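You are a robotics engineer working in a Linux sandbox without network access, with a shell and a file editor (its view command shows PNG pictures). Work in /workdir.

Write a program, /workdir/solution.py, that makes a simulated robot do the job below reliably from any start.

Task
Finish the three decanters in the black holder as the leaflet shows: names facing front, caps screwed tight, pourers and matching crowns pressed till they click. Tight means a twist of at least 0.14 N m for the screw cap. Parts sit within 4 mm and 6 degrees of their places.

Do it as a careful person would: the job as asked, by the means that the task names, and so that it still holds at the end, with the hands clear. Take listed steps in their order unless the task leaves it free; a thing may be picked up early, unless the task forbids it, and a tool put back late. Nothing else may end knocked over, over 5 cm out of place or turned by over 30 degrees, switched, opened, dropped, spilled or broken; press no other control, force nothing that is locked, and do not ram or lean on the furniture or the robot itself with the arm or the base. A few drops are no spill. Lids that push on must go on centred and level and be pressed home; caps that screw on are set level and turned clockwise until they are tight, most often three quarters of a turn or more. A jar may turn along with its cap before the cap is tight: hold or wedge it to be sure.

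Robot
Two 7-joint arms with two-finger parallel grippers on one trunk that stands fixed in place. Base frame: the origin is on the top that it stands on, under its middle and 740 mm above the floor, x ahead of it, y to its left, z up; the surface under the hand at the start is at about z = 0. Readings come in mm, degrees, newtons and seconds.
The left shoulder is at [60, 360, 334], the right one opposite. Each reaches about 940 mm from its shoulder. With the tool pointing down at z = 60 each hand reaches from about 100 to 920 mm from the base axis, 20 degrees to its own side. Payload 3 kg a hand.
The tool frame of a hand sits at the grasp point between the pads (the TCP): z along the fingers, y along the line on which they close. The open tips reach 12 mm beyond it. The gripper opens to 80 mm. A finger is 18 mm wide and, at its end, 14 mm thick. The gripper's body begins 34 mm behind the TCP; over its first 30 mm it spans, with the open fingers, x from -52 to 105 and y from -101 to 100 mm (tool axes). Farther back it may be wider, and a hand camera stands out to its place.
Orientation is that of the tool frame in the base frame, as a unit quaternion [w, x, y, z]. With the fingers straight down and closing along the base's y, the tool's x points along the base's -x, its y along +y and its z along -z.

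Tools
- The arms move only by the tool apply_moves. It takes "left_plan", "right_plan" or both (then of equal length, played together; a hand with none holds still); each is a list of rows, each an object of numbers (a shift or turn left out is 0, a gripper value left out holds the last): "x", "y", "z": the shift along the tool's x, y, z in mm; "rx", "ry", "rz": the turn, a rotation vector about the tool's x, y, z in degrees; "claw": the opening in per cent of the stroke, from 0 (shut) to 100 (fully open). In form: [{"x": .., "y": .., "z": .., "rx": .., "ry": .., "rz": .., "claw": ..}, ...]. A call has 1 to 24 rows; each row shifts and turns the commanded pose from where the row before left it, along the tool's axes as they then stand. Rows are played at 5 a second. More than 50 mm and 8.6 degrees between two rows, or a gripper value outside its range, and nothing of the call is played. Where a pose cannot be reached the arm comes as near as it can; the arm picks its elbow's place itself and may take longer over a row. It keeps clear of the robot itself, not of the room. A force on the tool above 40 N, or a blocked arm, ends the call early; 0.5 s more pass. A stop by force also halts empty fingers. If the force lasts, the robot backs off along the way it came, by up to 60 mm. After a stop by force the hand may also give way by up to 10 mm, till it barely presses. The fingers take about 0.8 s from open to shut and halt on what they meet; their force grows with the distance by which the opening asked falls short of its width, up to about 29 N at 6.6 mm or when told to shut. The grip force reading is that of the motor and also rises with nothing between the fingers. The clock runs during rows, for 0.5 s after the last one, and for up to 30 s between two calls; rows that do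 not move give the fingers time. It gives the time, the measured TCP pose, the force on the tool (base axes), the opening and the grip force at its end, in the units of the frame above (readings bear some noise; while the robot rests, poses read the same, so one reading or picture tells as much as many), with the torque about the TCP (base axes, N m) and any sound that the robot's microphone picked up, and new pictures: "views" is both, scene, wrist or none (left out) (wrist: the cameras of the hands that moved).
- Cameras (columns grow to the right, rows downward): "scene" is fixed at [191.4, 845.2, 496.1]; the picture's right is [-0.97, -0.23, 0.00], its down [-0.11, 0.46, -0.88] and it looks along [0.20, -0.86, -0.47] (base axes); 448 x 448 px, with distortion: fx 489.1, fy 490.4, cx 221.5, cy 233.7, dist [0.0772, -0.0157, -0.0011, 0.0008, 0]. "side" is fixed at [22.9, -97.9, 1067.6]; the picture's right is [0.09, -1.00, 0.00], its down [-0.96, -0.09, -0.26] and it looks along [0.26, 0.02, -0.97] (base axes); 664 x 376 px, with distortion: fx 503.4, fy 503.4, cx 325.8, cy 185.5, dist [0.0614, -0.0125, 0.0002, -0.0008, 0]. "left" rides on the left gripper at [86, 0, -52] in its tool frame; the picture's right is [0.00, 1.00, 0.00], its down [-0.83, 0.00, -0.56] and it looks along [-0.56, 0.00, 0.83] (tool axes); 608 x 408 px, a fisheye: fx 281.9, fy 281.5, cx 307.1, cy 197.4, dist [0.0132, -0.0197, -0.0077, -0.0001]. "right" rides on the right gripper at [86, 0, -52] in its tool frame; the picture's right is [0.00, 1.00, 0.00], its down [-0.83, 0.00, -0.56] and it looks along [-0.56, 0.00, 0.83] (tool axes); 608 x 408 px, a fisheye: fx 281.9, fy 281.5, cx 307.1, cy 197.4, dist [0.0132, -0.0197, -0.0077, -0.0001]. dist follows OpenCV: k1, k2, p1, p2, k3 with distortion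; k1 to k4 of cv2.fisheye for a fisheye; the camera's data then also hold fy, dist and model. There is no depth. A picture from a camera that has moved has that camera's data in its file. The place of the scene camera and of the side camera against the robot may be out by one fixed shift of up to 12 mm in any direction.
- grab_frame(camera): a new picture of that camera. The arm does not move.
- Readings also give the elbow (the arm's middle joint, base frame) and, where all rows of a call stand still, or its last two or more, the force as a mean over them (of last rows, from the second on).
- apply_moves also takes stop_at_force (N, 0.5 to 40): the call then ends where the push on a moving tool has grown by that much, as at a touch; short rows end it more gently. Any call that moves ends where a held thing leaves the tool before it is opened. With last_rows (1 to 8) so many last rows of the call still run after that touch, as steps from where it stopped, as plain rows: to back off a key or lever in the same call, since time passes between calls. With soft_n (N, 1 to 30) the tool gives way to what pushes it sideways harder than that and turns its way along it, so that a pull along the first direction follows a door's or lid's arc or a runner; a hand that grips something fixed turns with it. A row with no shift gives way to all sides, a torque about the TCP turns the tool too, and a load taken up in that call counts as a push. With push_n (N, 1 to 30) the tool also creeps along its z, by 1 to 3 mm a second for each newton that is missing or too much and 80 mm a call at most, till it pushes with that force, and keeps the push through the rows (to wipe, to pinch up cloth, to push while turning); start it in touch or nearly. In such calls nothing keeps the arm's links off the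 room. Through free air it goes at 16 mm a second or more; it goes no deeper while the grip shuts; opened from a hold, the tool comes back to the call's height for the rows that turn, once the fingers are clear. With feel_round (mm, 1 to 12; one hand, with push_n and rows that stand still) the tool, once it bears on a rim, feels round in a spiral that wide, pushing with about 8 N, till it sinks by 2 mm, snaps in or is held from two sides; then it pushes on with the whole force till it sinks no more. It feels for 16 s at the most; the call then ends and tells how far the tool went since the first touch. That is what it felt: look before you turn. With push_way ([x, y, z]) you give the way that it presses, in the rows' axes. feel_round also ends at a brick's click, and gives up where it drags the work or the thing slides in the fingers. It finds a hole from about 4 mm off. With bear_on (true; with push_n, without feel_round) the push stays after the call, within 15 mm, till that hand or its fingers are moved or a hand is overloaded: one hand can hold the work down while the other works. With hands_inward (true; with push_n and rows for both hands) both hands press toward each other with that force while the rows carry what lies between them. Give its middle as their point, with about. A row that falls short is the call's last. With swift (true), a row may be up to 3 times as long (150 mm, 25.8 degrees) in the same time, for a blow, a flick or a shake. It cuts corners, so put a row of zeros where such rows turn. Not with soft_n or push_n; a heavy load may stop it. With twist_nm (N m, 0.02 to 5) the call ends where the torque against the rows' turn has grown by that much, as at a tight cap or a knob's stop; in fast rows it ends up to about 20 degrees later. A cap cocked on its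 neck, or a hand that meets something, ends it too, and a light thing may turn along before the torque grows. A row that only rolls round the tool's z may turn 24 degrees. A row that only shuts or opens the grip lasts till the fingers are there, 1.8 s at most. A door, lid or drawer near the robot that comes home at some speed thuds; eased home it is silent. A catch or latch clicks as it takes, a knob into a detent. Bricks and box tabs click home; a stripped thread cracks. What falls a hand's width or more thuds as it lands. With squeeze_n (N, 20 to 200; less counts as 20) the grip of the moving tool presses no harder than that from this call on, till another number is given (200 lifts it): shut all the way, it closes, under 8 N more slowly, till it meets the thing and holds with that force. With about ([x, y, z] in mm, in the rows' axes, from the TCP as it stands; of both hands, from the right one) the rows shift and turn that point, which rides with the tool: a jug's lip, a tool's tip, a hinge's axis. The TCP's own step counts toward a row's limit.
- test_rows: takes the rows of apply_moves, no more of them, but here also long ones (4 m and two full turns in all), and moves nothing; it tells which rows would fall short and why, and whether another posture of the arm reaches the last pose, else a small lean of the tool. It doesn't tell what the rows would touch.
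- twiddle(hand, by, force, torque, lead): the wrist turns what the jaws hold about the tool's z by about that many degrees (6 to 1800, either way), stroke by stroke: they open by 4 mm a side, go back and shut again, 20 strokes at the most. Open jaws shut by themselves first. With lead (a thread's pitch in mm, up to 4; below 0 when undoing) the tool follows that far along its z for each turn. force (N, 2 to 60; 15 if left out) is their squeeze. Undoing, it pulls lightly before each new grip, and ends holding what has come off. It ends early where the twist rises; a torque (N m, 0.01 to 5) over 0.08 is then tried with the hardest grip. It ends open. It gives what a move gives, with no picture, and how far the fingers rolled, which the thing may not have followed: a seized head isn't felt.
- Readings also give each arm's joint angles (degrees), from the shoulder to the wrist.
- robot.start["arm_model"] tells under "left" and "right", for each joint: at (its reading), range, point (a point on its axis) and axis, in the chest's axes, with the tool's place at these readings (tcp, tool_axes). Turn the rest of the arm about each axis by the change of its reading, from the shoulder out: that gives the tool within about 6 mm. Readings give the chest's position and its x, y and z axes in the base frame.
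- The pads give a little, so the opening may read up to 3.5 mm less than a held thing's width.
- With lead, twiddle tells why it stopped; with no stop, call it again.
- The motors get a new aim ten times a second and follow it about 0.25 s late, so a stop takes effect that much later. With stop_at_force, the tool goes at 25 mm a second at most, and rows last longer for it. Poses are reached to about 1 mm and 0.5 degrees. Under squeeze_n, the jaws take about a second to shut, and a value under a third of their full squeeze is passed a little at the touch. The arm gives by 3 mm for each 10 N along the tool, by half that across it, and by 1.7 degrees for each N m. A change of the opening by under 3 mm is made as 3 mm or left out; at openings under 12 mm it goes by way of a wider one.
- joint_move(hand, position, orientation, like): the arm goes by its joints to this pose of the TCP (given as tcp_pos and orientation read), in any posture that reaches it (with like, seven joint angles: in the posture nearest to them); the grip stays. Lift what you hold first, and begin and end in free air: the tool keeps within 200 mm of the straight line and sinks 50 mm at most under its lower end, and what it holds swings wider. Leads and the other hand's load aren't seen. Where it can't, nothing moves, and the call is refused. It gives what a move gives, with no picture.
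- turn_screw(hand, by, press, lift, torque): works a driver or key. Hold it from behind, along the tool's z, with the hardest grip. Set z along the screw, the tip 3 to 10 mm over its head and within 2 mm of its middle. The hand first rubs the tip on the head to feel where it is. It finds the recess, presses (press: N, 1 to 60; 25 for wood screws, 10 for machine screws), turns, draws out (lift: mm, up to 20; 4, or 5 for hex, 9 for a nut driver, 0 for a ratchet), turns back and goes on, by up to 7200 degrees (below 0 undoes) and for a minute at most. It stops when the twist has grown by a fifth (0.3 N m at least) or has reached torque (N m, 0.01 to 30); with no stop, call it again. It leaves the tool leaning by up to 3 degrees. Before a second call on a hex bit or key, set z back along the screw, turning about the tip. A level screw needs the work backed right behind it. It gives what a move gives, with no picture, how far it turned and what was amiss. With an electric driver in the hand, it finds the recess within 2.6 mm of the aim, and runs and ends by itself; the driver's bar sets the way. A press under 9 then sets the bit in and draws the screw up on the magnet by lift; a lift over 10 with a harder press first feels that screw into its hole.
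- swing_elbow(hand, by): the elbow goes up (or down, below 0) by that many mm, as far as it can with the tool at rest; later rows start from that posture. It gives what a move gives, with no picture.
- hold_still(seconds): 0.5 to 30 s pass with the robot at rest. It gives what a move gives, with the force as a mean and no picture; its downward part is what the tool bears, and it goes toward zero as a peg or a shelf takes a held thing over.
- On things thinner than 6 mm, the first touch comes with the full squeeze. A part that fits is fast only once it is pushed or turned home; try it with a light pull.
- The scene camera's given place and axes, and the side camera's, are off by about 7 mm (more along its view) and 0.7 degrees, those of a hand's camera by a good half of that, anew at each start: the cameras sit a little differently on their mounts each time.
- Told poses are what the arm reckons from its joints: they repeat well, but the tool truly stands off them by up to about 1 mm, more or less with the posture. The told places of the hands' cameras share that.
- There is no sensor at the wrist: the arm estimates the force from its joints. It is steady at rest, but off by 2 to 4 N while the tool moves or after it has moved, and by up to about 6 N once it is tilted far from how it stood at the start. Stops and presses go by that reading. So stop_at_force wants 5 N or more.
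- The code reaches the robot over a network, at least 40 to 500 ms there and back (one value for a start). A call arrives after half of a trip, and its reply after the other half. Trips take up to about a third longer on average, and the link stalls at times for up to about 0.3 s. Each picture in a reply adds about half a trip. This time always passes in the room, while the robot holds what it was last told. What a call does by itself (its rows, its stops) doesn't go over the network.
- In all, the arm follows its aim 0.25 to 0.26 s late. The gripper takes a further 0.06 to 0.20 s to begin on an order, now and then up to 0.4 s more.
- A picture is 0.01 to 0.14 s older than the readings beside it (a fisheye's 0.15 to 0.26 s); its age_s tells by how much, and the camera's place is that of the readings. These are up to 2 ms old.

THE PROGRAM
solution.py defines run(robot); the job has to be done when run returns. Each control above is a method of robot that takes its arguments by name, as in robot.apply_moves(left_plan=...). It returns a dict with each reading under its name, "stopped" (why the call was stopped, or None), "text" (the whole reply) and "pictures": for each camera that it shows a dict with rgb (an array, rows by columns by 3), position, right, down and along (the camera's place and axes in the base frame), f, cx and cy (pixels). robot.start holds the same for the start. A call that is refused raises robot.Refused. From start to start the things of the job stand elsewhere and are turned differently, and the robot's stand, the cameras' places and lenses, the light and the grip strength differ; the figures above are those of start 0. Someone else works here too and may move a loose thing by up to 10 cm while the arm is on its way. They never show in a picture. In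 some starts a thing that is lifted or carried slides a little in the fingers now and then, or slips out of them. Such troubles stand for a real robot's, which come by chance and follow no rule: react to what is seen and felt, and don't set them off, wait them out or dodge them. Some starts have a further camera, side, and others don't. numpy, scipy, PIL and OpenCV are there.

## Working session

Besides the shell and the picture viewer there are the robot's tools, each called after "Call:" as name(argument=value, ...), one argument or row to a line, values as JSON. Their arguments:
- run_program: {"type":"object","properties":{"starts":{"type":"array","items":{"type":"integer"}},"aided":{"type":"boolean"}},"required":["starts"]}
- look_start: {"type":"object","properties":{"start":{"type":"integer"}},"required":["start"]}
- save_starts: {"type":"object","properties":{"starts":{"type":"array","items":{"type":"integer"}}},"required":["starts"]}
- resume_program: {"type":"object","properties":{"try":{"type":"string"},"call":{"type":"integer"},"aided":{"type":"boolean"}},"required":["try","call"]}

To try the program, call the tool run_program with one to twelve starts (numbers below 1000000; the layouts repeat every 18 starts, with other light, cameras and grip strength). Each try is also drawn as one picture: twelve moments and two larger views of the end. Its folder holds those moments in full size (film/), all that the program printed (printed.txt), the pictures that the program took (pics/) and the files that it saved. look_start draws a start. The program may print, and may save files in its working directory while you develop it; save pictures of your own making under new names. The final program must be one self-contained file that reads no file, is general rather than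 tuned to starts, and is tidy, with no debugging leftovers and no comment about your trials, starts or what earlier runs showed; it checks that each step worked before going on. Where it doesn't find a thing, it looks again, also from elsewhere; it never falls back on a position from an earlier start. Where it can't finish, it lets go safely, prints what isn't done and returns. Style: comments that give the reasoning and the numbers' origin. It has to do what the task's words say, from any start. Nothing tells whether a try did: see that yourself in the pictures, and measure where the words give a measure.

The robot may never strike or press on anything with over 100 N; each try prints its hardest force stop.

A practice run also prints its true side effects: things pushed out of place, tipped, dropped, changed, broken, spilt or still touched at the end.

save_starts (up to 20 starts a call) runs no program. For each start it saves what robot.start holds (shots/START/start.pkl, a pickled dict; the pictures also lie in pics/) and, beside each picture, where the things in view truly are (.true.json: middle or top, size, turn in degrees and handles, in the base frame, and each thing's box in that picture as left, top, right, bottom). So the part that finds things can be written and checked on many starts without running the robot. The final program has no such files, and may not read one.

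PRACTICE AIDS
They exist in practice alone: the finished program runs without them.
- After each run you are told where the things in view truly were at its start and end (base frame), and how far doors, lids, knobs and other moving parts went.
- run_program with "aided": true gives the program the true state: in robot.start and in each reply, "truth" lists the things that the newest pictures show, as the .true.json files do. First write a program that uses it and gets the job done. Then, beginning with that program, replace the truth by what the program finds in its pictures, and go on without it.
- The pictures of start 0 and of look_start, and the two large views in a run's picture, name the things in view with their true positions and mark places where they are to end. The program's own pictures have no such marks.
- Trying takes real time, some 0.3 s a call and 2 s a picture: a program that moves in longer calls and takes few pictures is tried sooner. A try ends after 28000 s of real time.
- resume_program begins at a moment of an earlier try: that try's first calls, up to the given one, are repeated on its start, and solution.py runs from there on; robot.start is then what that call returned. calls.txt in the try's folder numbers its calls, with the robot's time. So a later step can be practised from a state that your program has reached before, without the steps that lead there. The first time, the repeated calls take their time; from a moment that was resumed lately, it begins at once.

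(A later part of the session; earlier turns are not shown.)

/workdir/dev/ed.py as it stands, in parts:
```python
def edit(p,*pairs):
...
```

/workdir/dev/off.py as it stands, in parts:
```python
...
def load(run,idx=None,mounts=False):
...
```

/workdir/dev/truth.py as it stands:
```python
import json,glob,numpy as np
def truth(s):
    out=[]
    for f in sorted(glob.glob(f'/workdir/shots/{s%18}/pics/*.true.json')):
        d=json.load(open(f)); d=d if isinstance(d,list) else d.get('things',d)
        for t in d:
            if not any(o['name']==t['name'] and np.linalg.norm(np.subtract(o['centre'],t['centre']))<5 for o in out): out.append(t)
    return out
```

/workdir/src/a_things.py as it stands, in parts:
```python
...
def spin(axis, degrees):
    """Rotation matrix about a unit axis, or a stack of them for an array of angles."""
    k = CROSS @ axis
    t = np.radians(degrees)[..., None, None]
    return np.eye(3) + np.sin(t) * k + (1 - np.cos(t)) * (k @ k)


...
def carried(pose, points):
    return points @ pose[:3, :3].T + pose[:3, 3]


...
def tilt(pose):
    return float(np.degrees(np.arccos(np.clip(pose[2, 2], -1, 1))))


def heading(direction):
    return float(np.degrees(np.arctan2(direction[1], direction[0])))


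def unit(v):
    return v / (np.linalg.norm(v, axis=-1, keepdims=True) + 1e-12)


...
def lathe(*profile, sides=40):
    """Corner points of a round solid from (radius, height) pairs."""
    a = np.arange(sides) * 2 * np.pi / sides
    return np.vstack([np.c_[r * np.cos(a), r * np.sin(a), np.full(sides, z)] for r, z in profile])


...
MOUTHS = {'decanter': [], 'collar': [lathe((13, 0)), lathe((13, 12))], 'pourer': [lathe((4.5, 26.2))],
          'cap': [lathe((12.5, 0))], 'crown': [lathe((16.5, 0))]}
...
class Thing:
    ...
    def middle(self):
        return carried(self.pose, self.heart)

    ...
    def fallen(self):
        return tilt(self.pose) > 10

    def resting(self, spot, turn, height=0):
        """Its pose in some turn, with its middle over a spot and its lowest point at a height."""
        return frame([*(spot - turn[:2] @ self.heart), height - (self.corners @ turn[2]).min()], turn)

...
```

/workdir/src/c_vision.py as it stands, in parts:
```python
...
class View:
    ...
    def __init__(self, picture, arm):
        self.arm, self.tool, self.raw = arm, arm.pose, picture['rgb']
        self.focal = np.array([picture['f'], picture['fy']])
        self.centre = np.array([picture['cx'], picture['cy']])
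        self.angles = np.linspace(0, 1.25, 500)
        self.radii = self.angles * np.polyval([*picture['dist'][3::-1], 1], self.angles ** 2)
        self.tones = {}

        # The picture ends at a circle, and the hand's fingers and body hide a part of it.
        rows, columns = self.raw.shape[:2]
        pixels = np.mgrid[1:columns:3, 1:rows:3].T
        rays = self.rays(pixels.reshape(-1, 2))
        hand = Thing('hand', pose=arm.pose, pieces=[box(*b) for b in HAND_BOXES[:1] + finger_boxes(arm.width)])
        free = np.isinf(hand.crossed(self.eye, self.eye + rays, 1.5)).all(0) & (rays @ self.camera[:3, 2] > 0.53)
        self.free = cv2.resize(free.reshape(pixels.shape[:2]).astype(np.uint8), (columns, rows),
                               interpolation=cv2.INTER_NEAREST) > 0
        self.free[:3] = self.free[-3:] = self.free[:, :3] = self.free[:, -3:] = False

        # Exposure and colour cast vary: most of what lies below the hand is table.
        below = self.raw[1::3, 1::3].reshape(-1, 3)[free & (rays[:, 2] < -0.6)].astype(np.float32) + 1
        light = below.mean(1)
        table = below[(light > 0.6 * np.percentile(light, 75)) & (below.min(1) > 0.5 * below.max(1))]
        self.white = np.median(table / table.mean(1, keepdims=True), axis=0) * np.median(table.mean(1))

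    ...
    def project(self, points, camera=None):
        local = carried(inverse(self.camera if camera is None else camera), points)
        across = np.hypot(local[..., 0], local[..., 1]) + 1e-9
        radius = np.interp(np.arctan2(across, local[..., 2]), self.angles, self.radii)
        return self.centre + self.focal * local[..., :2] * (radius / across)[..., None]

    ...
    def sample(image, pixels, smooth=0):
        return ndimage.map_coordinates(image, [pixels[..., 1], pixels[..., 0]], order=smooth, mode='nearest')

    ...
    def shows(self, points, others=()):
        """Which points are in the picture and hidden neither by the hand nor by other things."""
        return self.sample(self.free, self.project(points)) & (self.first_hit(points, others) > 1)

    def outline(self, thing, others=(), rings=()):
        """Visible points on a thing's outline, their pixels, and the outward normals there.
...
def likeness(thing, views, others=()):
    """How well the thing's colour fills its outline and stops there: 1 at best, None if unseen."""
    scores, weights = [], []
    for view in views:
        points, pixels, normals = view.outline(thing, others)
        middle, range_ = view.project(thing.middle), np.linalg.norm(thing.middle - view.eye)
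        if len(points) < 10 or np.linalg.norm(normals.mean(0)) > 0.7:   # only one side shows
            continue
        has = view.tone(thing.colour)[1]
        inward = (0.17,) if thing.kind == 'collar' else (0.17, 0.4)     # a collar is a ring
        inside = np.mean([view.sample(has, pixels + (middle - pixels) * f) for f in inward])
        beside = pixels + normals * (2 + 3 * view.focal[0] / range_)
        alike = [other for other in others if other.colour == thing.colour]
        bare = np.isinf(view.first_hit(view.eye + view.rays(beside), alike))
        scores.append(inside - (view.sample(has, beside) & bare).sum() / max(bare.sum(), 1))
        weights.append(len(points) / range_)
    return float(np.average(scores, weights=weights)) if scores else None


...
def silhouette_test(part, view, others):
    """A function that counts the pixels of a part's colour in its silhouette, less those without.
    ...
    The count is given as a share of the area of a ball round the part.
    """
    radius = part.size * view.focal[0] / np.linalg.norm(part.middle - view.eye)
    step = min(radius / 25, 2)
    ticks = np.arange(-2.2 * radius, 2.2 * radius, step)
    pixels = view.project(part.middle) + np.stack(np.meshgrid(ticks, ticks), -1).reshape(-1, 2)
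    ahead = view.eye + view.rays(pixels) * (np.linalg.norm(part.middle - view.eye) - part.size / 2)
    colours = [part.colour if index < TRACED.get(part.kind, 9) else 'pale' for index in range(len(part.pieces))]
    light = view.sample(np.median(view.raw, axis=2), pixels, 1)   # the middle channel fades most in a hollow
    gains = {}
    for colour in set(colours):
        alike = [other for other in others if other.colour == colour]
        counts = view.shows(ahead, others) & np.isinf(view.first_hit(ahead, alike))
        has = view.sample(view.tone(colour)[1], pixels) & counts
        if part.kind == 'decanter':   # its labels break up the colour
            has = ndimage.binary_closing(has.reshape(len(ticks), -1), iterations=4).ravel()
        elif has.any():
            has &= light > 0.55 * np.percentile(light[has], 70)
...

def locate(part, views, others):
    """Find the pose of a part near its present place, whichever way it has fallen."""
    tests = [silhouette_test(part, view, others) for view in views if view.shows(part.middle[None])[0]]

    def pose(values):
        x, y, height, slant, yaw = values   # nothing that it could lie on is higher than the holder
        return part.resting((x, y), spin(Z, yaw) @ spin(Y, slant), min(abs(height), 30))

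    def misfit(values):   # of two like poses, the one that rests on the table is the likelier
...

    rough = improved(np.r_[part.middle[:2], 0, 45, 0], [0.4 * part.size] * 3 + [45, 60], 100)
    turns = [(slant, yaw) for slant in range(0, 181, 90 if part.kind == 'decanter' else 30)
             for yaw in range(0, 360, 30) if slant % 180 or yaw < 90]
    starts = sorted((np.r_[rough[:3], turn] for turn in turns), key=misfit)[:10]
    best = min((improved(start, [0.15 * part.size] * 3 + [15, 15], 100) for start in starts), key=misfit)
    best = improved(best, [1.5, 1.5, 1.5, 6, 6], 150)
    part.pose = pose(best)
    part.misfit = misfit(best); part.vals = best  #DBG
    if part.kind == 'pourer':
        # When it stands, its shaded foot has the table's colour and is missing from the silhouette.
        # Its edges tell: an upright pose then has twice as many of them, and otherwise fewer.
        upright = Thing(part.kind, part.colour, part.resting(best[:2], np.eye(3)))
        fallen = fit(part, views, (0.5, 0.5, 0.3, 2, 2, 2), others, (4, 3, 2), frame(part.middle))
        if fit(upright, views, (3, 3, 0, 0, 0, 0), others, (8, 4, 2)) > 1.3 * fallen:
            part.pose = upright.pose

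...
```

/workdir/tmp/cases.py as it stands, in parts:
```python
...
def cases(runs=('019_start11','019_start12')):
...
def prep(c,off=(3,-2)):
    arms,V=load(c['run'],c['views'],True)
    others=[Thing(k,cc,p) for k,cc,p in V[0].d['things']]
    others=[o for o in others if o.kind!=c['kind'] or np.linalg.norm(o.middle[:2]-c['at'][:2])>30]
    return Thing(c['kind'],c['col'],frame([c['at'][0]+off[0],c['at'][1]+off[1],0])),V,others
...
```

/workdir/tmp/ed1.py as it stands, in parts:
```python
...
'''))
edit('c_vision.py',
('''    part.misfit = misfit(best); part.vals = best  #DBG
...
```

```bash
cd /workdir; mv src/zz_test.py dev/zz_test_rows.py; cat tmp/t10.py; echo ------; cat tmp/cases.py; echo ------; cat tmp/st.py; echo -----; cat dev/off.py; echo ----; cat tmp/ev2.sh; cat tmp/plan.py; cat dev/ed.py; ls runs | tail -20
```

```text
exec(open('tmp/cases.py').read())
C=[c for c in cases(['019_start11','019_start12']+[f'020_start{s}' for s in (11,12,26,27,28,31)]) if c['kind'] in('cap','crown')]
print(len(C)); last=None
for c in C:
    key=(c['run'],c['kind'],round(c['tilt']/45),*(c['at'][:2]//60),round(c['yaw']/60) if 45<c['tilt']<135 else 0)
    last=last or set()
    if key in last: continue
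    last.add(key)
    part,V,others=prep(c,(0,0)); locate(part,V,others)
    r=MOUTHS[part.kind][0][0,0]; top=2*part.heart[2]-(2 if part.kind=='crown' else 0); out=[[],[]]
    for v in V:
        for k,(z,s) in enumerate(((0,-1),(top,1))):
            ring,disc=(carried(part.pose,lathe(*p,sides=24)) for p in (((r+2,z),),((0.35*r,z),(0.7*r,z))))
            facing=s*unit(v.eye-ring.mean(0))@part.pose[:3,2]
            if facing>0.2 and v.shows(ring,others).all():
                L=np.median(v.raw,axis=2); a,b=(np.median(v.sample(L,v.project(p),1)) for p in (ring,disc))
                out[k].append(f'{b/a:.2f}/{facing:.1f}')
    print(c['run'][-2:],part,c['tilt'],round(tilt(part.pose)),'foot',*out[0],'| top',*out[1])
------
import re,sys; sys.path.insert(0,'dev')
from off import *
def cases(runs=('019_start11','019_start12')):
    out=[]
    for run in runs:
        vs=[]
        for l in open(f'/workdir/runs/{run}/log.txt'):
            m=re.match(r'   \. view (\d+)',l)
            if m: vs.append(int(m[1]))
            m=re.match(r'examined (.*) in (\d+) views: tilt (\d+).*true (\[.*\]) yaw (\S+) tilt (\d+)',l)
            if m and int(m[2]):
                w=m[1].split(); kind=w[-1]; col=w[0] if len(w)>1 else {'pourer':'pale'}.get(kind,'gold')
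                out.append(dict(run=run,kind=kind,col=col,views=vs[-int(m[2]):],got=int(m[3]),at=np.array(eval(m[4])),yaw=float(m[5]),tilt=int(m[6])))
    return out
def prep(c,off=(3,-2)):
    arms,V=load(c['run'],c['views'],True)
    others=[Thing(k,cc,p) for k,cc,p in V[0].d['things']]
    others=[o for o in others if o.kind!=c['kind'] or np.linalg.norm(o.middle[:2]-c['at'][:2])>30]
    return Thing(c['kind'],c['col'],frame([c['at'][0]+off[0],c['at'][1]+off[1],0])),V,others
def crop(v,part,img=None,draw=True,n=150):
    p=v.project(part.middle).astype(int); R=int(part.size*1.4*282/np.linalg.norm(part.middle-v.eye))
    raw=np.pad(v.raw if img is None else img,((200,200),(200,200),(0,0))); k=n/(2*R)
    im=cv2.resize(raw[p[1]-R+200:p[1]+R+200,p[0]-R+200:p[0]+R+200],(n,n),interpolation=cv2.INTER_CUBIC)
    if draw:
        for q in v.outline(part,(),MOUTHS[part.kind])[1]: cv2.circle(im,tuple(((q-p+R+.5)*k).astype(int)),0,(255,0,255))
    return im[::-1,::-1]
------
# rebuild a Job from a saved view
exec(open('tmp/cases.py').read())
import off; off.dbg=dbg=lambda *a: None
class Rob: Refused=Exception
def state(run,n):
    d=pickle.load(open(f'runs/{run}/v{n:03d}.pkl','rb')); s=int(run.split('start')[1])%18
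    r=Rob(); r.start=pickle.load(open(f'shots/{s}/start.pkl','rb')); J=Job(r); R=J.room; R.unknown=[]
    for k,c,p in d['things']:
        t=Thing(k,c,p)
        if k in ('holder','rack','leaflet'): setattr(R,k,t)
        else: R.loose.append(t)
    R.walls=[fixture(*s,R.holder.pose) for s in SURROUNDINGS]
    for a in R.arms:
        a.joints=d['joints'] if a.side==d['side'] else a.rest; a.width=60; a.pose=a.chain.forward(a.joints)[0]
    return J,R
def viewno(run,pat,k=0):
    n=0
    for l in open(f'runs/{run}/log.txt'):
        m=re.match(r'   \. view (\d+)',l)
        if m: n=int(m[1])
        if re.match(pat,l):
            if k==0: return n
            k-=1
def near(R,kind,xy): return min((t for t in R.loose if t.kind==kind),key=lambda t:np.linalg.norm(t.middle[:2]-xy))
-----
# offline harness: loads the source without the debug hooks
import pickle,glob,sys,time,re
sys.path.insert(0,'/workdir/dev')
from truth import truth
from vu import mont
for f in sorted(glob.glob('/workdir/src/[a-y]_*.py')): exec(compile(open(f).read(),f,'exec'))
class FA: pass
def load(run,idx=None,mounts=False):
    arms={s:FA() for s in ('left','right')}
    for s,a in arms.items(): a.mount=None; a.side=s
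    V=[]
    for f in sorted(glob.glob(f'/workdir/runs/{run}/v*.pkl')):
        if idx and int(f[-7:-4]) not in idx: continue
        d=pickle.load(open(f,'rb')); a=arms[d['side']]; a.pose=d['pose']; a.width=d['width']
        if a.mount is None:
            pc=d['pic']; a.mount=inverse(a.pose)@frame(pc['position'],np.c_[pc['right'],pc['down'],pc['along']])
        if mounts is True: a.mount=d['mount']
        elif mounts: a.mount=mounts[d['side']]
        v=View(d['pic'],a); v.truth=d['truth']; v.n=int(f[-7:-4]); v.d=d; V.append(v)
    return arms,V
def six(T): return np.r_[T[:3,3],turn_vector(T[:3,:3])].round(2).tolist()
def drawfit(thing,k=0,scale=3,pad=12):
    view,pts,e,n=thing.found[k]
    if not len(e): return np.zeros((10,10,3),np.uint8)
    p=view.project(carried(thing.pose,pts)); o=view.outline(thing)[1]
    al=np.vstack([e,o]); lo=np.maximum(al.min(0).astype(int)-pad,0); hi=al.max(0).astype(int)+pad
    im=cv2.resize(view.raw[lo[1]:hi[1],lo[0]:hi[0]],None,fx=scale,fy=scale,interpolation=cv2.INTER_CUBIC)
    for q in o: cv2.circle(im,tuple(((q-lo+.5)*scale).astype(int)),0,(255,255,255))
    for a,b,nn in zip(e,p,n):
        x=(a-b)@nn; cv2.line(im,tuple(((b-lo+.5)*scale).astype(int)),tuple(((b+nn*x*3-lo+.5)*scale).astype(int)),(255,0,255) if abs(x)>.7 else (0,255,255))
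    return im[::-1,::-1]
----
sh tmp/ev.sh $1 400 | grep -v "^search\|^touched" | sed -E 's/like (0\.[0-9]{2})[0-9]*/like \1/; s/ opening [0-9]+//; s/\.[0-9]([],])/\1/g; s/, /,/g; s/examined/ex/; s/ views: / v /; s/put down/put/' | cut -c1-${2:-130}
exec(open('dev/off.py').read())
def dbg(*a): pass
exec(open('tmp/why.py').read())
class Rob:
    Refused=Exception
def mk(s):
    r=Rob(); r.start=pickle.load(open(f'shots/{s}/start.pkl','rb')); J=Job(r); R=J.room; T=truth(s); R.unknown=[]
    c={-425:-40,-375:10,-325:60}[int(min(t['centre'][1] for t in T if t['name']=='pourer'))]
    R.holder=Thing('holder','black',frame((295,c,0))); R.rack=Thing('rack','wood',frame((245,c-330,0)))
    R.walls = [fixture(xs, ys, (0, 1500), R.holder.pose) for xs, ys in (((455, 500), (-900, 900)), ((-600, 500), (-650, -600)))]
    for t in T:
        n=t['name'].split(); p=t['centre']
        if n[-1]=='leaflet': R.leaflet=Thing('leaflet','pale',frame((p[0],p[1],0),spin(Z,t['yaw']+90))@frame((-96,0,0)))
        else: R.loose.append(Thing(n[-1],n[0] if n[0] in COLOURS else 'pale' if n[0]=='pourer' else 'gold',frame((p[0],p[1],2*(n[0]=='pourer')),spin(Z,t['yaw']+90))))
    for a in R.arms: a.joints=a.rest; a.width=60
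    return J,R
if __name__=='__main__':
  for s in map(int,sys.argv[1:]):
    J,R=mk(s); t0=time.time(); print('start',s)
    for kind,col in itertools.product(STEPS,COLOURS[::-1]):
        part=J.next_part(kind,col); t1=time.time()
        try: arm,yaw,lean,above=J.choose_grip(part,col)
        except Setback as e: print('  FAIL',part,part.pose[:2,3]); R.loose.remove(part); continue
        for o in R.arms:
            if o is not arm and o.joints is not o.rest:
                if R.route(o,o.joints,o.rest) is None: print('  NO REST'); why(R,o,o.rest)
                o.joints=o.rest
        w1=R.route(arm,arm.joints,above); (w1 is None) and why(R,arm,above); tool=J.grip_pose(part,yaw,lean); at=part.pose[:2,3].round()
        R.loose.remove(part); arm.held=part; arm.hold=inverse(tool)@part.pose; arm.width=STEPS[kind].width
        arm.joints=arm.chain.easiest(raised(tool,47),above)
        st,post,y2=J.approach(arm,kind,arm.hold,col); w2=R.route(arm,arm.joints,post[0],part,arm.hold); (w2 is None) and why(R,arm,post[0])
        hs=lambda w: None if w is None else [int(arm.chain.forward(q)[0][2,3]) for q in w]
        if J.last[0]>2.5 or time.time()-t1>6 or w1 is None or w2 is None or 'v' in sys.argv[0]: print(f'  {part} {at} {arm.side[0]} yaw {yaw} lean {lean} {J.last} seat {st:.1f} {hs(w1)} {hs(w2)} {time.time()-t1:.0f}s')
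        part.pose=J.seat(col,STEPS[kind].home); R.stacks[col].append(part); arm.held=None; arm.width=60
        arm.joints=arm.chain.easiest(raised(arm.chain.forward(post[-1])[0],20),post[-1])
    print('  ',round(time.time()-t0),'s')
def edit(p,*pairs):
    p='/workdir/src/'+p; s=open(p).read()
    for a,b in pairs:
        if isinstance(a,tuple):
            i=s.index(a[0]); j=s.index(a[1],i) if a[1] else len(s); s=s[:i]+b+s[j:]
        else:
            assert s.count(a)==1,(p,a,s.count(a)); s=s.replace(a,b)
    open(p,'w').write(s)
015_start9
016_start0
016_start4
017_start1
017_start2
017_start3
017_start5
017_start6
017_start7
018_start10
018_start8
019_start11
019_start12
020_start11
020_start12
020_start26
020_start27
020_start28
020_start31
021_start9
```

```bash
cd /workdir; cat > tmp/e1.py <<'EOF'
import sys; sys.path.insert(0,'dev'); from ed import edit
edit('c_vision.py',
(("def locate(part, views, others):", "    part.misfit = misfit(best)"),
'''def mouth_evidence(part, views, others):
    """Above 0 if a cap's or crown's mouth is where its pose has it, below 0 if at the other end.

    The open end is at most half as bright as its rim, the closed one at least 0.6 times.
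    """
    evidence, mouth = 0.0, MOUTHS[part.kind][0][0, 0]
    for view, (height, way) in itertools.product(views, ((0, -1), (2 * part.heart[2] - 1, 1))):
        rim = carried(part.pose, lathe((mouth + 2, height)))
        disc = carried(part.pose, lathe((0.35 * mouth, height), (0.7 * mouth, height)))
        if way * unit(view.eye - rim.mean(0)) @ part.pose[:3, 2] > 0.2 and view.shows(rim, others).all():
            inner, outer = (np.median(view.sample(view.light, view.project(ring), 1)) for ring in (disc, rim))
            evidence += way * np.clip((inner / (outer + 1) - 0.55) / 0.25, -1, 1)
    return evidence


def locate(part, views, others):
    """Find the pose of a part near its present place, whichever way it has fallen."""
    tests = [silhouette_test(part, view, others) for view in views if view.shows(part.middle[None])[0]]
    square = part.kind == 'decanter'   # only then does the roll about its axis matter

    def pose(values):
        x, y, height, slant, yaw, *roll = values   # nothing that it could lie on is higher than the holder
        return part.resting((x, y), spin(Z, yaw) @ spin(Y, slant) @ spin(Z, sum(roll)), min(abs(height), 30))

    def misfit(values):   # of two like poses, the one that rests on the table is the likelier
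        return 0.002 * min(abs(values[2]), 10) - sum(test(pose(values)) for test in tests) / max(len(tests), 1)

    def improved(values, shift, turn, rounds):
        steps = np.diag([shift] * 3 + [turn] * (len(values) - 3))
        return optimize.minimize(misfit, values, method='Nelder-Mead', options={
            'initial_simplex': [values, *(values + steps)], 'maxfev': rounds, 'xatol': 0.3, 'fatol': 0.001}).x

    rough = improved(np.r_[part.middle[:2], 0, 45, 0], 0.4 * part.size, 50, 100)
    angles = [(0, 90, 180), range(0, 360, 30), (0, 45)] if square else [range(0, 181, 30), range(0, 360, 30)]
    turns = [turn for turn in itertools.product(*angles) if turn[0] % 180 or sum(turn[1:]) < 90]
    starts = sorted((np.r_[rough[:3], turn] for turn in turns), key=misfit)[:10]
    best = min((improved(start, 0.15 * part.size, 15, 100) for start in starts), key=misfit)
    part.pose = pose(best)
    if (part.kind in ('cap', 'crown') and mouth_evidence(part, views, others) < 0
            or part.kind == 'collar' and tilt(part.pose) > 90):   # a collar's two ends are alike
        best[3] += 180
    best = improved(best, 1.5, 6, 150)
    part.pose = pose(best)
'''),
("    light = view.sample(np.median(view.raw, axis=2), pixels, 1)   # the middle channel fades most in a hollow\n",
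 "    light = view.sample(view.light, pixels, 1)\n"),
("        self.tones = {}\n", "        self.light = np.median(self.raw, axis=2)   # the middle channel fades most in a hollow\n        self.tones = {}\n"),
("""        points, pixels, normals = view.outline(thing, others)
        middle, range_""", """        points, pixels, normals = view.outline(thing, others)
        if thing.kind == 'pourer':   # its foot may be in the shade
            head = (points - thing.pose[:3, 3]) @ thing.pose[:3, 2] > 10.5
            points, pixels, normals = points[head], pixels[head], normals[head]
        middle, range_"""),
)
EOF
python3 tmp/e1.py
cat > tmp/t12.py <<'EOF'
exec(open('tmp/cases.py').read())
C=cases(['019_start11','019_start12']+[f'020_start{s}' for s in (11,12,26,27,28,31)])
last=set(); k=0
for c in C:
    key=(c['run'],c['kind'],round(c['tilt']/45),*(c['at'][:2]//60),round(c['yaw']/60) if 45<c['tilt']<135 else 0)
    if key in last or c['kind'] not in sys.argv[1:]: continue
    last.add(key)
    part,V,others=prep(c); t0=time.time(); locate(part,V,others)
    ev=mouth_evidence(part,V,others) if c['kind'] in('cap','crown') else 0
    print(c['run'][-2:],part,len(V),'true',c['tilt'],'got',round(tilt(part.pose)),'was',c['got'],'err',(part.middle-c['at']).round(1),f'ev {ev:.1f} like {likeness(part,V,others) or -9:.2f} az {heading(part.pose[:3,2]):.0f} yaw {c["yaw"]:.0f}', part.vals[5:].round(), f'{time.time()-t0:.1f}s')
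EOF
(python3 tmp/t12.py cap crown > tmp/o1.txt 2>&1 &  python3 tmp/t12.py pourer decanter collar > tmp/o2.txt 2>&1; wait); cat tmp/o1.txt tmp/o2.txt
```

```text
11 red crown 4 true 90 got 90 was 90 err [-0.3 -1.4 -0.1] ev 0.5 like 0.90 az -180 yaw -91 [] 1.9s
11 red crown 4 true 0 got 1 was 0 err [-0.2  0.1 -0.1] ev 2.0 like 0.97 az -74 yaw -80 [] 1.6s
11 red crown 4 true 0 got 0 was 0 err [-0.7 -0.4 -0.3] ev 1.6 like 0.95 az -38 yaw 79 [] 1.5s
12 cap 4 true 90 got 91 was 90 err [ 0.4  0.2 -0. ] ev 2.0 like 0.95 az 137 yaw -132 [] 1.8s
12 cap 4 true 90 got 90 was 90 err [-0.9  0.2 -0.3] ev 2.0 like 0.97 az 32 yaw 120 [] 1.7s
12 cap 4 true 90 got 90 was 90 err [-0.3  0.2 -0.3] ev 2.0 like 0.95 az -149 yaw -60 [] 1.6s
12 cap 4 true 91 got 90 was 90 err [-0.7 -0.2  0.7] ev 1.0 like 1.00 az 39 yaw -52 [] 1.6s
12 red crown 4 true 90 got 90 was 90 err [-0.1 -0.6 -0.1] ev 0.7 like 0.91 az 162 yaw -106 [] 1.9s
12 red crown 4 true 90 got 90 was 90 err [-0.8  0.  -0.2] ev 3.1 like 0.94 az 1 yaw 91 [] 2.1s
12 red crown 4 true 0 got 0 was 0 err [-1.  -0.  -0.5] ev 1.2 like 0.96 az 176 yaw -95 [] 1.8s
12 red crown 4 true 0 got 0 was 0 err [-0.4  0.5 -0.5] ev 1.6 like 0.95 az -142 yaw -129 [] 1.7s
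12 green crown 4 true 180 got 178 was 179 err [ 0.  -0.2 -0.5] ev 4.0 like 0.97 az -42 yaw -84 [] 1.6s
12 green crown 4 true 90 got 90 was 89 err [ 1.   0.8 -0.2] ev 3.5 like 0.93 az -91 yaw 179 [] 1.8s
12 green crown 4 true 0 got 1 was 0 err [ 1.2 -0.4 -0.2] ev 3.9 like 0.90 az -176 yaw 57 [] 1.3s
11 cap 4 true 90 got 90 was 90 err [-0.2  0.2 -0.3] ev 2.0 like 0.99 az -47 yaw -135 [] 2.0s
11 cap 4 true 90 got 90 was 90 err [-0.5 -0.2 -0.3] ev 2.0 like 1.00 az 59 yaw -30 [] 1.7s
11 cap 4 true 0 got 0 was 0 err [ 0.2 -0.6 -0.3] ev 4.0 like 0.98 az -151 yaw 141 [] 1.7s
11 cap 4 true 90 got 90 was 90 err [-0.1 -0.9 -0.2] ev 1.0 like 1.00 az 47 yaw 134 [] 2.9s
12 cap 4 true 90 got 90 was 90 err [-0.4  0.9 -0.3] ev 2.0 like 1.00 az -15 yaw 76 [] 2.1s
12 cap 4 true 89 got 89 was 90 err [-1.3  0.3  1.1] ev 2.0 like 1.00 az -1 yaw 90 [] 2.1s
12 cap 4 true 90 got 91 was 91 err [ 0.4 -0.3 -0.1] ev 2.0 like 0.92 az 179 yaw -91 [] 2.5s
12 cap 4 true 90 got 89 was 90 err [-0.1  0.5  0. ] ev 2.0 like 1.00 az -0 yaw 90 [] 2.4s
12 cap 4 true 90 got 92 was 92 err [1.  0.4 0.1] ev 2.0 like 0.92 az 180 yaw 89 [] 2.9s
26 cap 4 true 180 got 180 was 180 err [ 0.2 -0.1 -0.4] ev 3.2 like 1.00 az 68 yaw -169 [] 2.9s
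26 cap 4 true 89 got 90 was 90 err [-0.9  0.3  0.6] ev 2.0 like 0.99 az -57 yaw -147 [] 2.4s
26 cap 4 true 89 got 90 was 90 err [-0.2 -0.3  0.6] ev 2.0 like 0.96 az 147 yaw 60 [] 3.5s
26 cap 4 true 89 got 90 was 90 err [-0.9 -0.   0.6] ev 2.0 like 1.00 az -33 yaw -121 [] 2.3s
26 cap 4 true 0 got 0 was 0 err [ 0.2  0.5 -0.4] ev 4.0 like 1.00 az 75 yaw 163 [] 2.5s
26 cap 4 true 0 got 0 was 0 err [-0.6 -0.1 -0.3] ev 4.0 like 1.00 az -27 yaw 57 [] 2.7s
26 cap 2 true 90 got 90 was 91 err [-0.1 -0.4 -0.4] ev 2.0 like 1.00 az -175 yaw 96 [] 1.3s
27 cap 4 true 90 got 91 was 92 err [ 0.9 -0.3  0. ] ev 2.0 like 0.97 az -109 yaw -19 [] 3.1s
27 cap 4 true 0 got 0 was 0 err [ 0.6 -0.4 -0.4] ev 4.0 like 1.00 az 61 yaw -65 [] 2.1s
27 cap 4 true 0 got 0 was 0 err [-0.5 -0.2 -0.4] ev 4.0 like 0.99 az -1 yaw -55 [] 2.5s
27 cap 4 true 180 got 180 was 180 err [-1.6 -0.4 -0.4] ev 3.5 like 1.00 az -110 yaw 56 [] 2.5s
27 cap 4 true 90 got 90 was 89 err [-1.8 -0.1 -0.2] ev 3.5 like 1.00 az 2 yaw 90 [] 2.8s
28 cap 4 true 180 got 180 was 180 err [-0.3 -0.3 -0.4] ev 1.1 like 0.98 az 32 yaw -68 [] 2.7s
28 cap 4 true 180 got 180 was 180 err [-0.6  0.7 -0.4] ev 2.9 like 0.98 az 28 yaw -67 [] 2.9s
28 cap 4 true 90 got 90 was 90 err [ 0.9 -0.6 -0.3] ev 2.0 like 0.97 az 120 yaw 29 [] 1.2s
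31 cap 4 true 90 got 90 was 90 err [ 1.2  0.4 -0.4] ev 1.0 like 1.00 az 163 yaw -104 [] 2.0s
31 cap 4 true 90 got 90 was 90 err [-0.3  0.  -0.3] ev 1.0 like 1.00 az 31 yaw 120 [] 1.9s
31 cap 4 true 0 got 1 was 0 err [ 0.2  0.  -0.2] ev 4.0 like 1.00 az -112 yaw -21 [] 2.1s
31 cap 4 true 90 got 90 was 90 err [0.6 0.7 0.8] ev 1.0 like 1.00 az -95 yaw 176 [] 2.3s
31 green crown 4 true 0 got 0 was 0 err [ 0.1  0.4 -0.5] ev 2.4 like 0.92 az -113 yaw -94 [] 2.3s
11 pourer 4 true 68 got 68 was 69 err [-0.1  0.2  0.3] ev 0.0 like 0.96 az -172 yaw -150 [] 2.4s
11 pourer 2 true 0 got 0 was 146 err [0.1 0.1 0.1] ev 0.0 like 0.96 az 0 yaw -139 [] 1.2s
11 pourer 4 true 90 got 90 was 91 err [-1.   0.  -0.1] ev 0.0 like 0.95 az 153 yaw 62 [] 2.2s
11 pourer 4 true 93 got 0 was 0 err [ 0.1 22.1  6.1] ev 0.0 like 0.11 az 0 yaw -176 [] 2.1s
12 pourer 4 true 90 got 89 was 89 err [ 1.1  0.5 -0.3] ev 0.0 like 0.90 az 68 yaw -22 [] 2.2s
12 pourer 4 true 90 got 92 was 90 err [ 0.6  0.2 -0.1] ev 0.0 like 0.84 az 30 yaw -59 [] 2.4s
12 pourer 4 true 0 got 0 was 142 err [-0.5  0.3  0.1] ev 0.0 like 0.95 az 0 yaw 154 [] 2.2s
12 pourer 4 true 68 got 69 was 68 err [-1.   0.8  0.8] ev 0.0 like 0.95 az 134 yaw 38 [] 2.7s
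12 pourer 4 true 0 got 0 was 145 err [0.3 0.1 0.1] ev 0.0 like 0.95 az 0 yaw 76 [] 2.4s
12 pourer 4 true 90 got 93 was 90 err [ 0.4  0.2 -0.1] ev 0.0 like 0.87 az -61 yaw 29 [] 2.8s
12 pourer 4 true 68 got 67 was 68 err [ 0.  -0.4  0.8] ev 0.0 like 0.91 az -74 yaw 17 [] 2.6s
12 blue decanter 3 true 90 got 90 was 90 err [-1.4 -1.1 -0.1] ev 0.0 like 0.77 az 7 yaw -74 [-0.] 4.2s
12 blue decanter 4 true 0 got 0 was 0 err [0.  0.9 0. ] ev 0.0 like 0.85 az -147 yaw -59 [2.] 11.0s
12 pourer 4 true 68 got 70 was 70 err [-0.3  0.2  0.8] ev 0.0 like 0.94 az 118 yaw -144 [] 2.9s
12 pourer 4 true 90 got 91 was 90 err [-0.1  0.7 -0.1] ev 0.0 like 0.94 az 118 yaw -151 [] 4.7s
12 pourer 4 true 0 got 0 was 0 err [-0.1  0.1  0.1] ev 0.0 like 0.94 az 0 yaw -120 [] 3.4s
11 pourer 4 true 90 got 89 was 86 err [ 0.1  0.9 -0.6] ev 0.0 like 0.94 az 131 yaw -139 [] 3.8s
11 pourer 4 true 90 got 93 was 93 err [ 0.1 -0.7 -0.3] ev 0.0 like 0.96 az 2 yaw 92 [] 2.4s
11 pourer 4 true 0 got 0 was 0 err [-0.3 -0.5  0.1] ev 0.0 like 1.00 az 0 yaw -159 [] 4.1s
11 green decanter 4 true 90 got 90 was 87 err [ 1.1 -0.2  0.5] ev 0.0 like 0.68 az -151 yaw -61 [37.] 9.6s
11 pourer 4 true 68 got 69 was 69 err [ 0.3 -0.1  0.4] ev 0.0 like 0.90 az -120 yaw -68 [] 3.8s
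11 pourer 4 true 0 got 0 was 0 err [-0.2 -0.8  0.1] ev 0.0 like 0.97 az 0 yaw 174 [] 3.2s
11 pourer 4 true 0 got 0 was 0 err [-0.6 -0.9  0.1] ev 0.0 like 0.95 az 0 yaw 75 [] 3.2s
11 collar 4 true 0 got 0 was 0 err [-0.2 -0.2  0. ] ev 0.0 like 1.00 az 39 yaw -134 [] 3.0s
11 collar 4 true 0 got 0 was 180 err [ 0.1 -1.1  0. ] ev 0.0 like 1.00 az 12 yaw -134 [] 3.0s
12 pourer 4 true 0 got 0 was 0 err [-0.3  0.4  0.1] ev 0.0 like 0.97 az 0 yaw -90 [] 2.9s
12 pourer 4 true 0 got 0 was 0 err [-0.   0.4  0.1] ev 0.0 like 0.92 az 0 yaw 134 [] 3.1s
12 green decanter 4 true 90 got 90 was 90 err [ 0.5 -0.5  0.1] ev 0.0 like 0.75 az -179 yaw -90 [0.] 8.9s
12 red decanter 4 true 0 got 0 was 0 err [-0.   0.6  0. ] ev 0.0 like 0.90 az -9 yaw 33 [44.] 7.2s
12 red decanter 4 true 0 got 0 was 0 err [-0.4  0.5  0.1] ev 0.0 like 0.93 az -125 yaw 59 [3.] 5.1s
12 green decanter 4 true 0 got 0 was 0 err [ 0.5 -0.1  0. ] ev 0.0 like 0.86 az -137 yaw 150 [10.] 6.2s
12 pourer 4 true 68 got 70 was 70 err [0.6 0.9 0.3] ev 0.0 like 0.83 az 26 yaw 126 [] 3.4s
12 pourer 4 true 0 got 0 was 0 err [-0.4 -0.2  0.1] ev 0.0 like 0.97 az 0 yaw -60 [] 2.4s
12 pourer 4 true 0 got 0 was 0 err [-0.1 -0.1  0.1] ev 0.0 like 0.92 az 0 yaw 110 [] 2.4s
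12 collar 4 true 48 got 47 was 48 err [ 0.1 -0.6 -0.8] ev 0.0 like 0.94 az -31 yaw -21 [] 2.6s
12 collar 4 true 0 got 0 was 0 err [-0.1 -1.   0. ] ev 0.0 like 1.00 az -18 yaw -177 [] 2.6s
12 collar 4 true 0 got 0 was 0 err [-0.6 -0.6  0. ] ev 0.0 like 1.00 az 132 yaw -75 [] 2.6s
12 collar 4 true 0 got 0 was 0 err [0.  0.2 0. ] ev 0.0 like 1.00 az 76 yaw 127 [] 2.7s
12 collar 4 true 90 got 90 was 90 err [ 0.2 -0.1 -0.1] ev 0.0 like 1.00 az -90 yaw -1 [] 2.4s
12 collar 4 true 90 got 90 was 90 err [-0.4  0.7 -0. ] ev 0.0 like 0.99 az 0 yaw -90 [] 2.6s
12 collar 4 true 90 got 90 was 90 err [-0.1  0.1 -0.1] ev 0.0 like 1.00 az -179 yaw 90 [] 2.5s
26 pourer 4 true 68 got 66 was 67 err [-0.2 -0.   0.5] ev 0.0 like 0.98 az 154 yaw -106 [] 3.1s
26 pourer 4 true 0 got 0 was 0 err [ 0.6 -0.1  0.1] ev 0.0 like 0.98 az 0 yaw -3 [] 3.0s
26 pourer 4 true 0 got 0 was 0 err [0.5 0.7 0.1] ev 0.0 like 0.96 az 0 yaw 107 [] 2.4s
26 green decanter 4 true 90 got 90 was 90 err [ 0.5 -0.  -0. ] ev 0.0 like 0.78 az 131 yaw -139 [-0.] 7.1s
26 pourer 4 true 139 got 140 was 140 err [-0.4  0.3 -0. ] ev 0.0 like 0.92 az -103 yaw 53 [] 2.6s
26 red decanter 3 true 0 got 0 was 0 err [-0.6  0.5  0.1] ev 0.0 like 0.95 az 27 yaw -55 [7.] 5.2s
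26 collar 4 true 0 got 0 was 0 err [-0.2 -0.2  0. ] ev 0.0 like 1.00 az -173 yaw -123 [] 2.0s
26 collar 4 true 0 got 0 was 180 err [0.5 0.4 0. ] ev 0.0 like 1.00 az 67 yaw 46 [] 1.4s
27 pourer 4 true 180 got 179 was 174 err [0.2 0.2 1. ] ev 0.0 like 1.00 az 88 yaw -165 [] 1.9s
27 pourer 4 true 139 got 145 was 144 err [ 1.  -0.   0.9] ev 0.0 like 0.96 az -64 yaw -151 [] 1.7s
27 pourer 4 true 68 got 70 was 70 err [0.6 0.4 1.3] ev 0.0 like 0.96 az 90 yaw 148 [] 2.0s
27 pourer 4 true 0 got 0 was 0 err [0.6 1.2 0.1] ev 0.0 like 0.97 az 0 yaw -84 [] 2.0s
27 green decanter 4 true 82 got 84 was 83 err [-0.   0.9 -0.4] ev 0.0 like 0.76 az -111 yaw -109 [97.] 6.3s
27 green decanter 4 true 0 got 0 was 0 err [-0.6 -0.3  0. ] ev 0.0 like 0.85 az 32 yaw 120 [3.] 5.1s
27 pourer 2 true 0 got 0 was 0 err [0.5 1.3 0.1] ev 0.0 like 0.91 az 0 yaw -77 [] 0.8s
27 pourer 4 true 0 got 0 was 0 err [-0.2 -0.2  0.1] ev 0.0 like 0.94 az 0 yaw 123 [] 1.6s
27 blue decanter 2 true 0 got 0 was 0 err [-0.6 -0.5  0. ] ev 0.0 like 0.69 az 76 yaw 176 [8.] 2.6s
27 collar 4 true 0 got 0 was 0 err [-1.2 -1.2  0. ] ev 0.0 like 1.00 az 70 yaw 107 [] 1.8s
28 pourer 4 true 68 got 72 was 72 err [-0.4 -0.3  0.7] ev 0.0 like 0.94 az 5 yaw -87 [] 2.3s
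28 pourer 4 true 90 got 92 was 90 err [-0.6  0.7 -0.1] ev 0.0 like 0.96 az 145 yaw 54 [] 2.0s
28 pourer 4 true 0 got 0 was 0 err [-0.6 -0.1  0.1] ev 0.0 like 0.95 az 0 yaw 180 [] 2.2s
28 pourer 4 true 0 got 0 was 0 err [-0.   0.3  0.1] ev 0.0 like 0.96 az 0 yaw 139 [] 1.7s
28 green decanter 4 true 0 got 0 was 0 err [0.1 0.1 0.1] ev 0.0 like 0.79 az -157 yaw -70 [6.] 6.1s
28 green decanter 4 true 90 got 90 was 87 err [0.3 1.3 0.8] ev 0.0 like 0.71 az -115 yaw -25 [45.] 5.7s
28 blue decanter 2 true 0 got 0 was 0 err [0.1 1.4 0.2] ev 0.0 like 0.85 az 33 yaw -47 [4.] 1.4s
28 pourer 4 true 180 got 180 was 179 err [-0.2  0.6 -0.4] ev 0.0 like 0.90 az 148 yaw 59 [] 2.0s
28 collar 4 true 0 got 0 was 0 err [-0.3  0.4  0. ] ev 0.0 like 1.00 az 38 yaw -89 [] 1.5s
28 collar 4 true 0 got 0 was 0 err [ 0.1 -0.1  0.1] ev 0.0 like 1.00 az -142 yaw 102 [] 1.6s
31 pourer 4 true 90 got 95 was 96 err [0.1 0.5 0.3] ev 0.0 like 0.93 az -157 yaw -66 [] 2.2s
31 pourer 4 true 68 got 59 was 40 err [0.6 0.9 2.6] ev 0.0 like 0.41 az -33 yaw -137 [] 2.0s
31 pourer 4 true 0 got 0 was 0 err [-0.7  0.9  0.1] ev 0.0 like 0.96 az 0 yaw 89 [] 1.9s
31 blue decanter 4 true 0 got 0 was 0 err [-0.4  1.4  0.1] ev 0.0 like 0.85 az 29 yaw -62 [3.] 6.7s
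31 green decanter 4 true 90 got 90 was 86 err [2.2 0.8 0.2] ev 0.0 like 0.78 az -170 yaw -80 [58.] 7.0s
31 collar 4 true 0 got 0 was 0 err [-0.4  1.   0. ] ev 0.0 like 1.00 az 6 yaw 84 [] 1.9s
31 pourer 4 true 90 got 93 was 92 err [ 0.   0.6 -0.2] ev 0.0 like 0.83 az 5 yaw 96 [] 2.3s
31 pourer 4 true 0 got 0 was 0 err [-0.3 -0.   0.1] ev 0.0 like 0.95 az 0 yaw -102 [] 2.0s
```

```bash
cd /workdir; python3 - <<'EOF'
import pickle,re,collections
T=pickle.load(open('runs/021_start9/tests.pkl','rb'))
print(len(T)); C=collections.Counter(re.sub(r'-?\d+(\.\d+)?','N',t['text']) for t in T)
for k,n in C.most_common(12): print(n,k[:420].replace('\n',' | '))
print(T[0]['keys'])
EOF
grep -n "collar" runs/020_start27/log.txt | tail -22 | cut -c1-200; grep -n "robot's body" runs/*/log.txt | cut -c1-420 | head
```

```text
210
80 every row is in reach
19 right hand would fall short: row N (row N: the arm would meet the other arm; short by N mm and N degrees; no clear posture reaches the last pose from here; it does with the tool turned by [N, N, N] degrees about the base axes)
16 left hand would fall short: row N (row N: the arm would meet the robot's body; short by N mm and N degrees; no clear posture reaches the last pose from here; it does with the tool turned by [N, N, N] degrees about the base axes)
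16 left hand would fall short: row N (row N: the arm would meet the robot's body; short by N mm and N degrees; no clear posture reaches the last pose from here)
15 right hand would fall short: row N, N (row N: the arm would meet the other arm; short by N mm and N degrees; no clear posture reaches the last pose from here)
14 right hand would fall short: row N (row N: the arm would meet the other arm; short by N mm and N degrees; no clear posture reaches the last pose from here)
11 right hand would fall short: row N (row N: the arm would meet the robot's body; short by N mm and N degrees; no clear posture reaches the last pose from here; it does with the tool turned by [N, N, N] degrees about the base axes)
9 left hand would fall short: row N (row N: joint N, N at its end (N is at the shoulder); short by N mm and N degrees; no clear posture reaches the last pose from here; it does with the tool turned by [N, N, N] degrees about the base axes)
6 right hand would fall short: row N (row N: the arm would meet the other arm; short by N mm and N degrees; another posture of the arm reaches the last pose)
6 left hand would fall short: row N (row N: joint N, N at its end (N is at the shoulder); short by N mm and N degrees; no clear posture reaches the last pose from here)
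5 left hand would fall short: row N (row N: joint N at its end (N is at the shoulder); short by N mm and N degrees; no clear posture reaches the last pose from here; it does with the tool turned by [N, N, N] degrees about the base axes)
4 right hand would fall short: row N (row N: the arm would meet the robot's body; short by N mm and N degrees; another posture of the arm reaches the last pose)
['stopped', 'text', 'right hand would fall short', 'truth', 'pictures']
1017:examined collar in 0 views: tilt 0 az 0 like None | at [61.8, 152.5, 6.0] true [54.0, 151.0, 6.0] yaw 153.0 tilt 0
1026:search [('collar', 1.0, [63.0, 151.0, 11.0])]
1027:examined collar in 0 views: tilt 0 az 0 like None | at [62.5, 150.9, 6.0] true [54.0, 151.0, 6.0] yaw 153.0 tilt 0
1040:search [('collar', 0.98, [56.0, 150.0, 8.0]), ('collar', 0.98, [59.0, 150.0, 11.0])]
1041:examined collar in 0 views: tilt 0 az 0 like None | at [56.0, 150.0, 6.0] true [54.0, 151.0, 6.0] yaw 153.0 tilt 0
1042:examined collar in 0 views: tilt 0 az 0 like None | at [58.5, 150.4, 6.0] true [54.0, 151.0, 6.0] yaw 153.0 tilt 0
1055:search [('collar', 1.0, [54.0, 150.0, 7.0])]
1056:examined collar in 0 views: tilt 0 az 0 like None | at [54.1, 149.5, 6.0] true [54.0, 151.0, 6.0] yaw 153.0 tilt 0
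1072:search [('collar', 0.88, [55.0, 150.0, 13.0]), ('collar', 0.96, [55.0, 152.0, 11.0])]
1073:examined collar in 0 views: tilt 0 az 0 like None | at [54.8, 151.8, 6.0] true [54.0, 151.0, 6.0] yaw 153.0 tilt 0
1074:examined collar in 0 views: tilt 0 az 0 like None | at [55.4, 149.6, 6.0] true [54.0, 151.0, 6.0] yaw 153.0 tilt 0
1087:search [('collar', 0.65, [54.0, 150.0, 7.0])]
1088:examined collar in 0 views: tilt 0 az 0 like None | at [54.4, 149.9, 6.0] true [54.0, 151.0, 6.0] yaw 153.0 tilt 0
1101:search [('collar', 1.0, [61.0, 151.0, 10.0])]
1102:examined collar in 0 views: tilt 0 az 0 like None | at [61.2, 151.4, 6.0] true [54.0, 151.0, 6.0] yaw 153.0 tilt 0
1116:search [('collar', 1.0, [54.0, 150.0, 6.0])]
1117:examined collar in 0 views: tilt 0 az 0 like None | at [54.0, 150.4, 6.0] true [54.0, 151.0, 6.0] yaw 153.0 tilt 0
1128:search [('collar', 0.8, [56.0, 152.0, 8.0])]
1129:examined collar in 0 views: tilt 0 az 0 like None | at [56.3, 152.3, 6.0] true [54.0, 151.0, 6.0] yaw 153.0 tilt 0
1149:pick collar right yaw 25 lean -0 tilt 0 opening 62 | at [451.3, 83.1, 6.0] true [453.0, 84.0, 6.0] yaw 107.0 tilt 0
1166:put down collar at [425. 105.  14.] yaw 30 lean 0 tilt 0
1185:examined collar in 4 views: tilt 0 az 0 like 1.0 | at [426.0, 105.3, 6.0] true [427.0, 106.0, 6.0] yaw 112.0 tilt 0
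runs/020_start27/log.txt:809:   . #773 1362 r apply 2x{x:-4.9,y:0.1,z:16.8} {'stop_at_force': 9} at [53.5, 149.6, 62.7] j [61, 28, 25, 129, 11, 35, 54] F [-2.4, -1.2, 2.6] T [0.31, -0.13, -0.04] w 62.6  {'right hand out of reach, approache': "row 2 (row 2: the arm would meet the robot's body; short by 16.0 mm and 0.0 degrees)"}
```

```bash
cd /workdir; sed -n 798,812p runs/020_start27/log.txt | cut -c1-260; python3 - <<'EOF'
import sys; sys.path.insert(0,'dev')
from truth import truth
import numpy as np
# parts close to the robot in all layouts
for s in range(18):
    L=[(t['name'][-6:],[int(x) for x in t['centre'][:2]]) for t in truth(s) if t['centre'][0]<150]
    print(s,L)
EOF
```

```text
   . #764 1342 r joint   at [506.1, -115.6, 139.8] j [-7, 12, 33, 143, -12, 17, -98] F [0.0, -0.8, 1.1] T [0.22, 0.03, 0.02] w 59.6  
   . #765 1345 r joint   at [494.3, -100.5, 141.0] j [12, 11, 18, 140, -7, 26, -9] F [0.1, -1.5, 1.2] T [0.23, 0.14, -0.12] w 59.6  
   . #766 1348 r joint   at [478.5, -76.7, 156.6] j [29, 9, 5, 136, -1, 35, 80] F [-1.1, -1.1, 0.3] T [0.16, -0.13, 0.14] w 59.6  {'LIKE': [34.0, 9.0, 0.0, 136.0, -0.0, 35.0, 79.0]}
   . view 126 real 1223 s
examined cap in 4 views: tilt 0 az 0 like 1.0 | at [514.4, -119.0, 17.6] true [516.0, -119.0, 18.0] yaw -31.0 tilt 0
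   cheapest 2.93
pick collar right yaw 20 lean -20 tilt 0 opening 62 | at [54.5, 150.0, 6.0] true [54.0, 151.0, 6.0] yaw 153.0 tilt 0
   . #769 1358 r joint   at [53.4, 149.8, 81.1] j [60, 25, 26, 129, 12, 37, 54] F [-0.3, -1.1, 1.5] T [0.15, 0.03, -0.1] w 59.6  
   . #770 1359 r apply 1x{claw:77.5}  at [54.2, 149.7, 80.9] j [60, 25, 26, 129, 12, 37, 54] F [-0.5, -0.5, 0.8] T [0.13, 0.03, -0.07] w 62.6  
   . view 127 real 1236 s
refit by [-2.1 -0.6  0. ] like 1.0 | at [52.4, 149.3, 6.0] true [54.0, 151.0, 6.0] yaw 153.0 tilt 0
   . #773 1362 r apply 2x{x:-4.9,y:0.1,z:16.8} {'stop_at_force': 9} at [53.5, 149.6, 62.7] j [61, 28, 25, 129, 11, 35, 54] F [-2.4, -1.2, 2.6] T [0.31, -0.13, -0.04] w 62.6  {'right hand out of reach, approache': "row 2 (row 2: the arm would meet the robot's b
SETBACK the hand met something on its way to the collar
   . #774 1363 r apply 4x{x:3.4,z:-9.4}  at [53.4, 149.5, 102.6] j [60, 22, 27, 130, 13, 40, 55] F [-1.1, -0.8, -0.2] T [0.13, 0.08, -0.1] w 62.6  
   . #775 1366 r joint   at [245.4, 22.2, 130.8] j [44, 8, 16, 141, 14, 48, 29] F [-1.3, -1.3, 1.0] T [0.22, 0.1, -0.04] w 62.6  
0 []
1 []
2 []
3 []
4 []
5 []
6 []
7 [('collar', [137, 32])]
8 []
9 [('collar', [54, 151])]
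10 [('canter', [135, 228])]
11 []
12 []
13 []
14 [('canter', [138, 196])]
15 []
16 [('canter', [140, 209])]
17 []
```

Call:
look_start(
  start=27,
)

```text
time: 0.0
left_tcp_pos: [559.3, 74.5, 250.8]
left_orientation: [0.0, 0.0, 1.0, 0.0]
left_contact_force: [0.0, 0.0, 0.0]
left_torque: [0.0, 0.0, 0.0]
left_gripper_width: 80.0
left_grasp_force: 0.1
left_joint angles: [31.9, 9.8, -2.2, 118.6, 0.5, 51.6, 29.5]
left_elbow: [176.1, 291.1, 630.8]
right_tcp_pos: [443.1, -262.6, 260.2]
right_orientation: [-0.001, 0.001, 1.0, 0.0]
right_contact_force: [0.0, 0.0, 0.0]
right_torque: [0.0, 0.0, 0.0]
right_gripper_width: 80.0
right_grasp_force: 0.0
right_joint angles: [4.8, -21.1, 9.5, 152.1, 4.6, 49.0, 10.8]
right_elbow: [21.0, -350.0, 657.7]
chest position: [0.0, 0.2, 334.0]
chest axes: [[1.0, 0.0, 0.0], [0.0, 1.0, 0.0], [0.0, 0.0, 1.0]]
head pan, tilt: [1.4, 66.6]
pictures: runs/022_start27/pics/000_scene.png, runs/022_start27/pics/000_right.png, runs/022_start27/pics/000_left.png, runs/022_start27/pics/000_side.png
```

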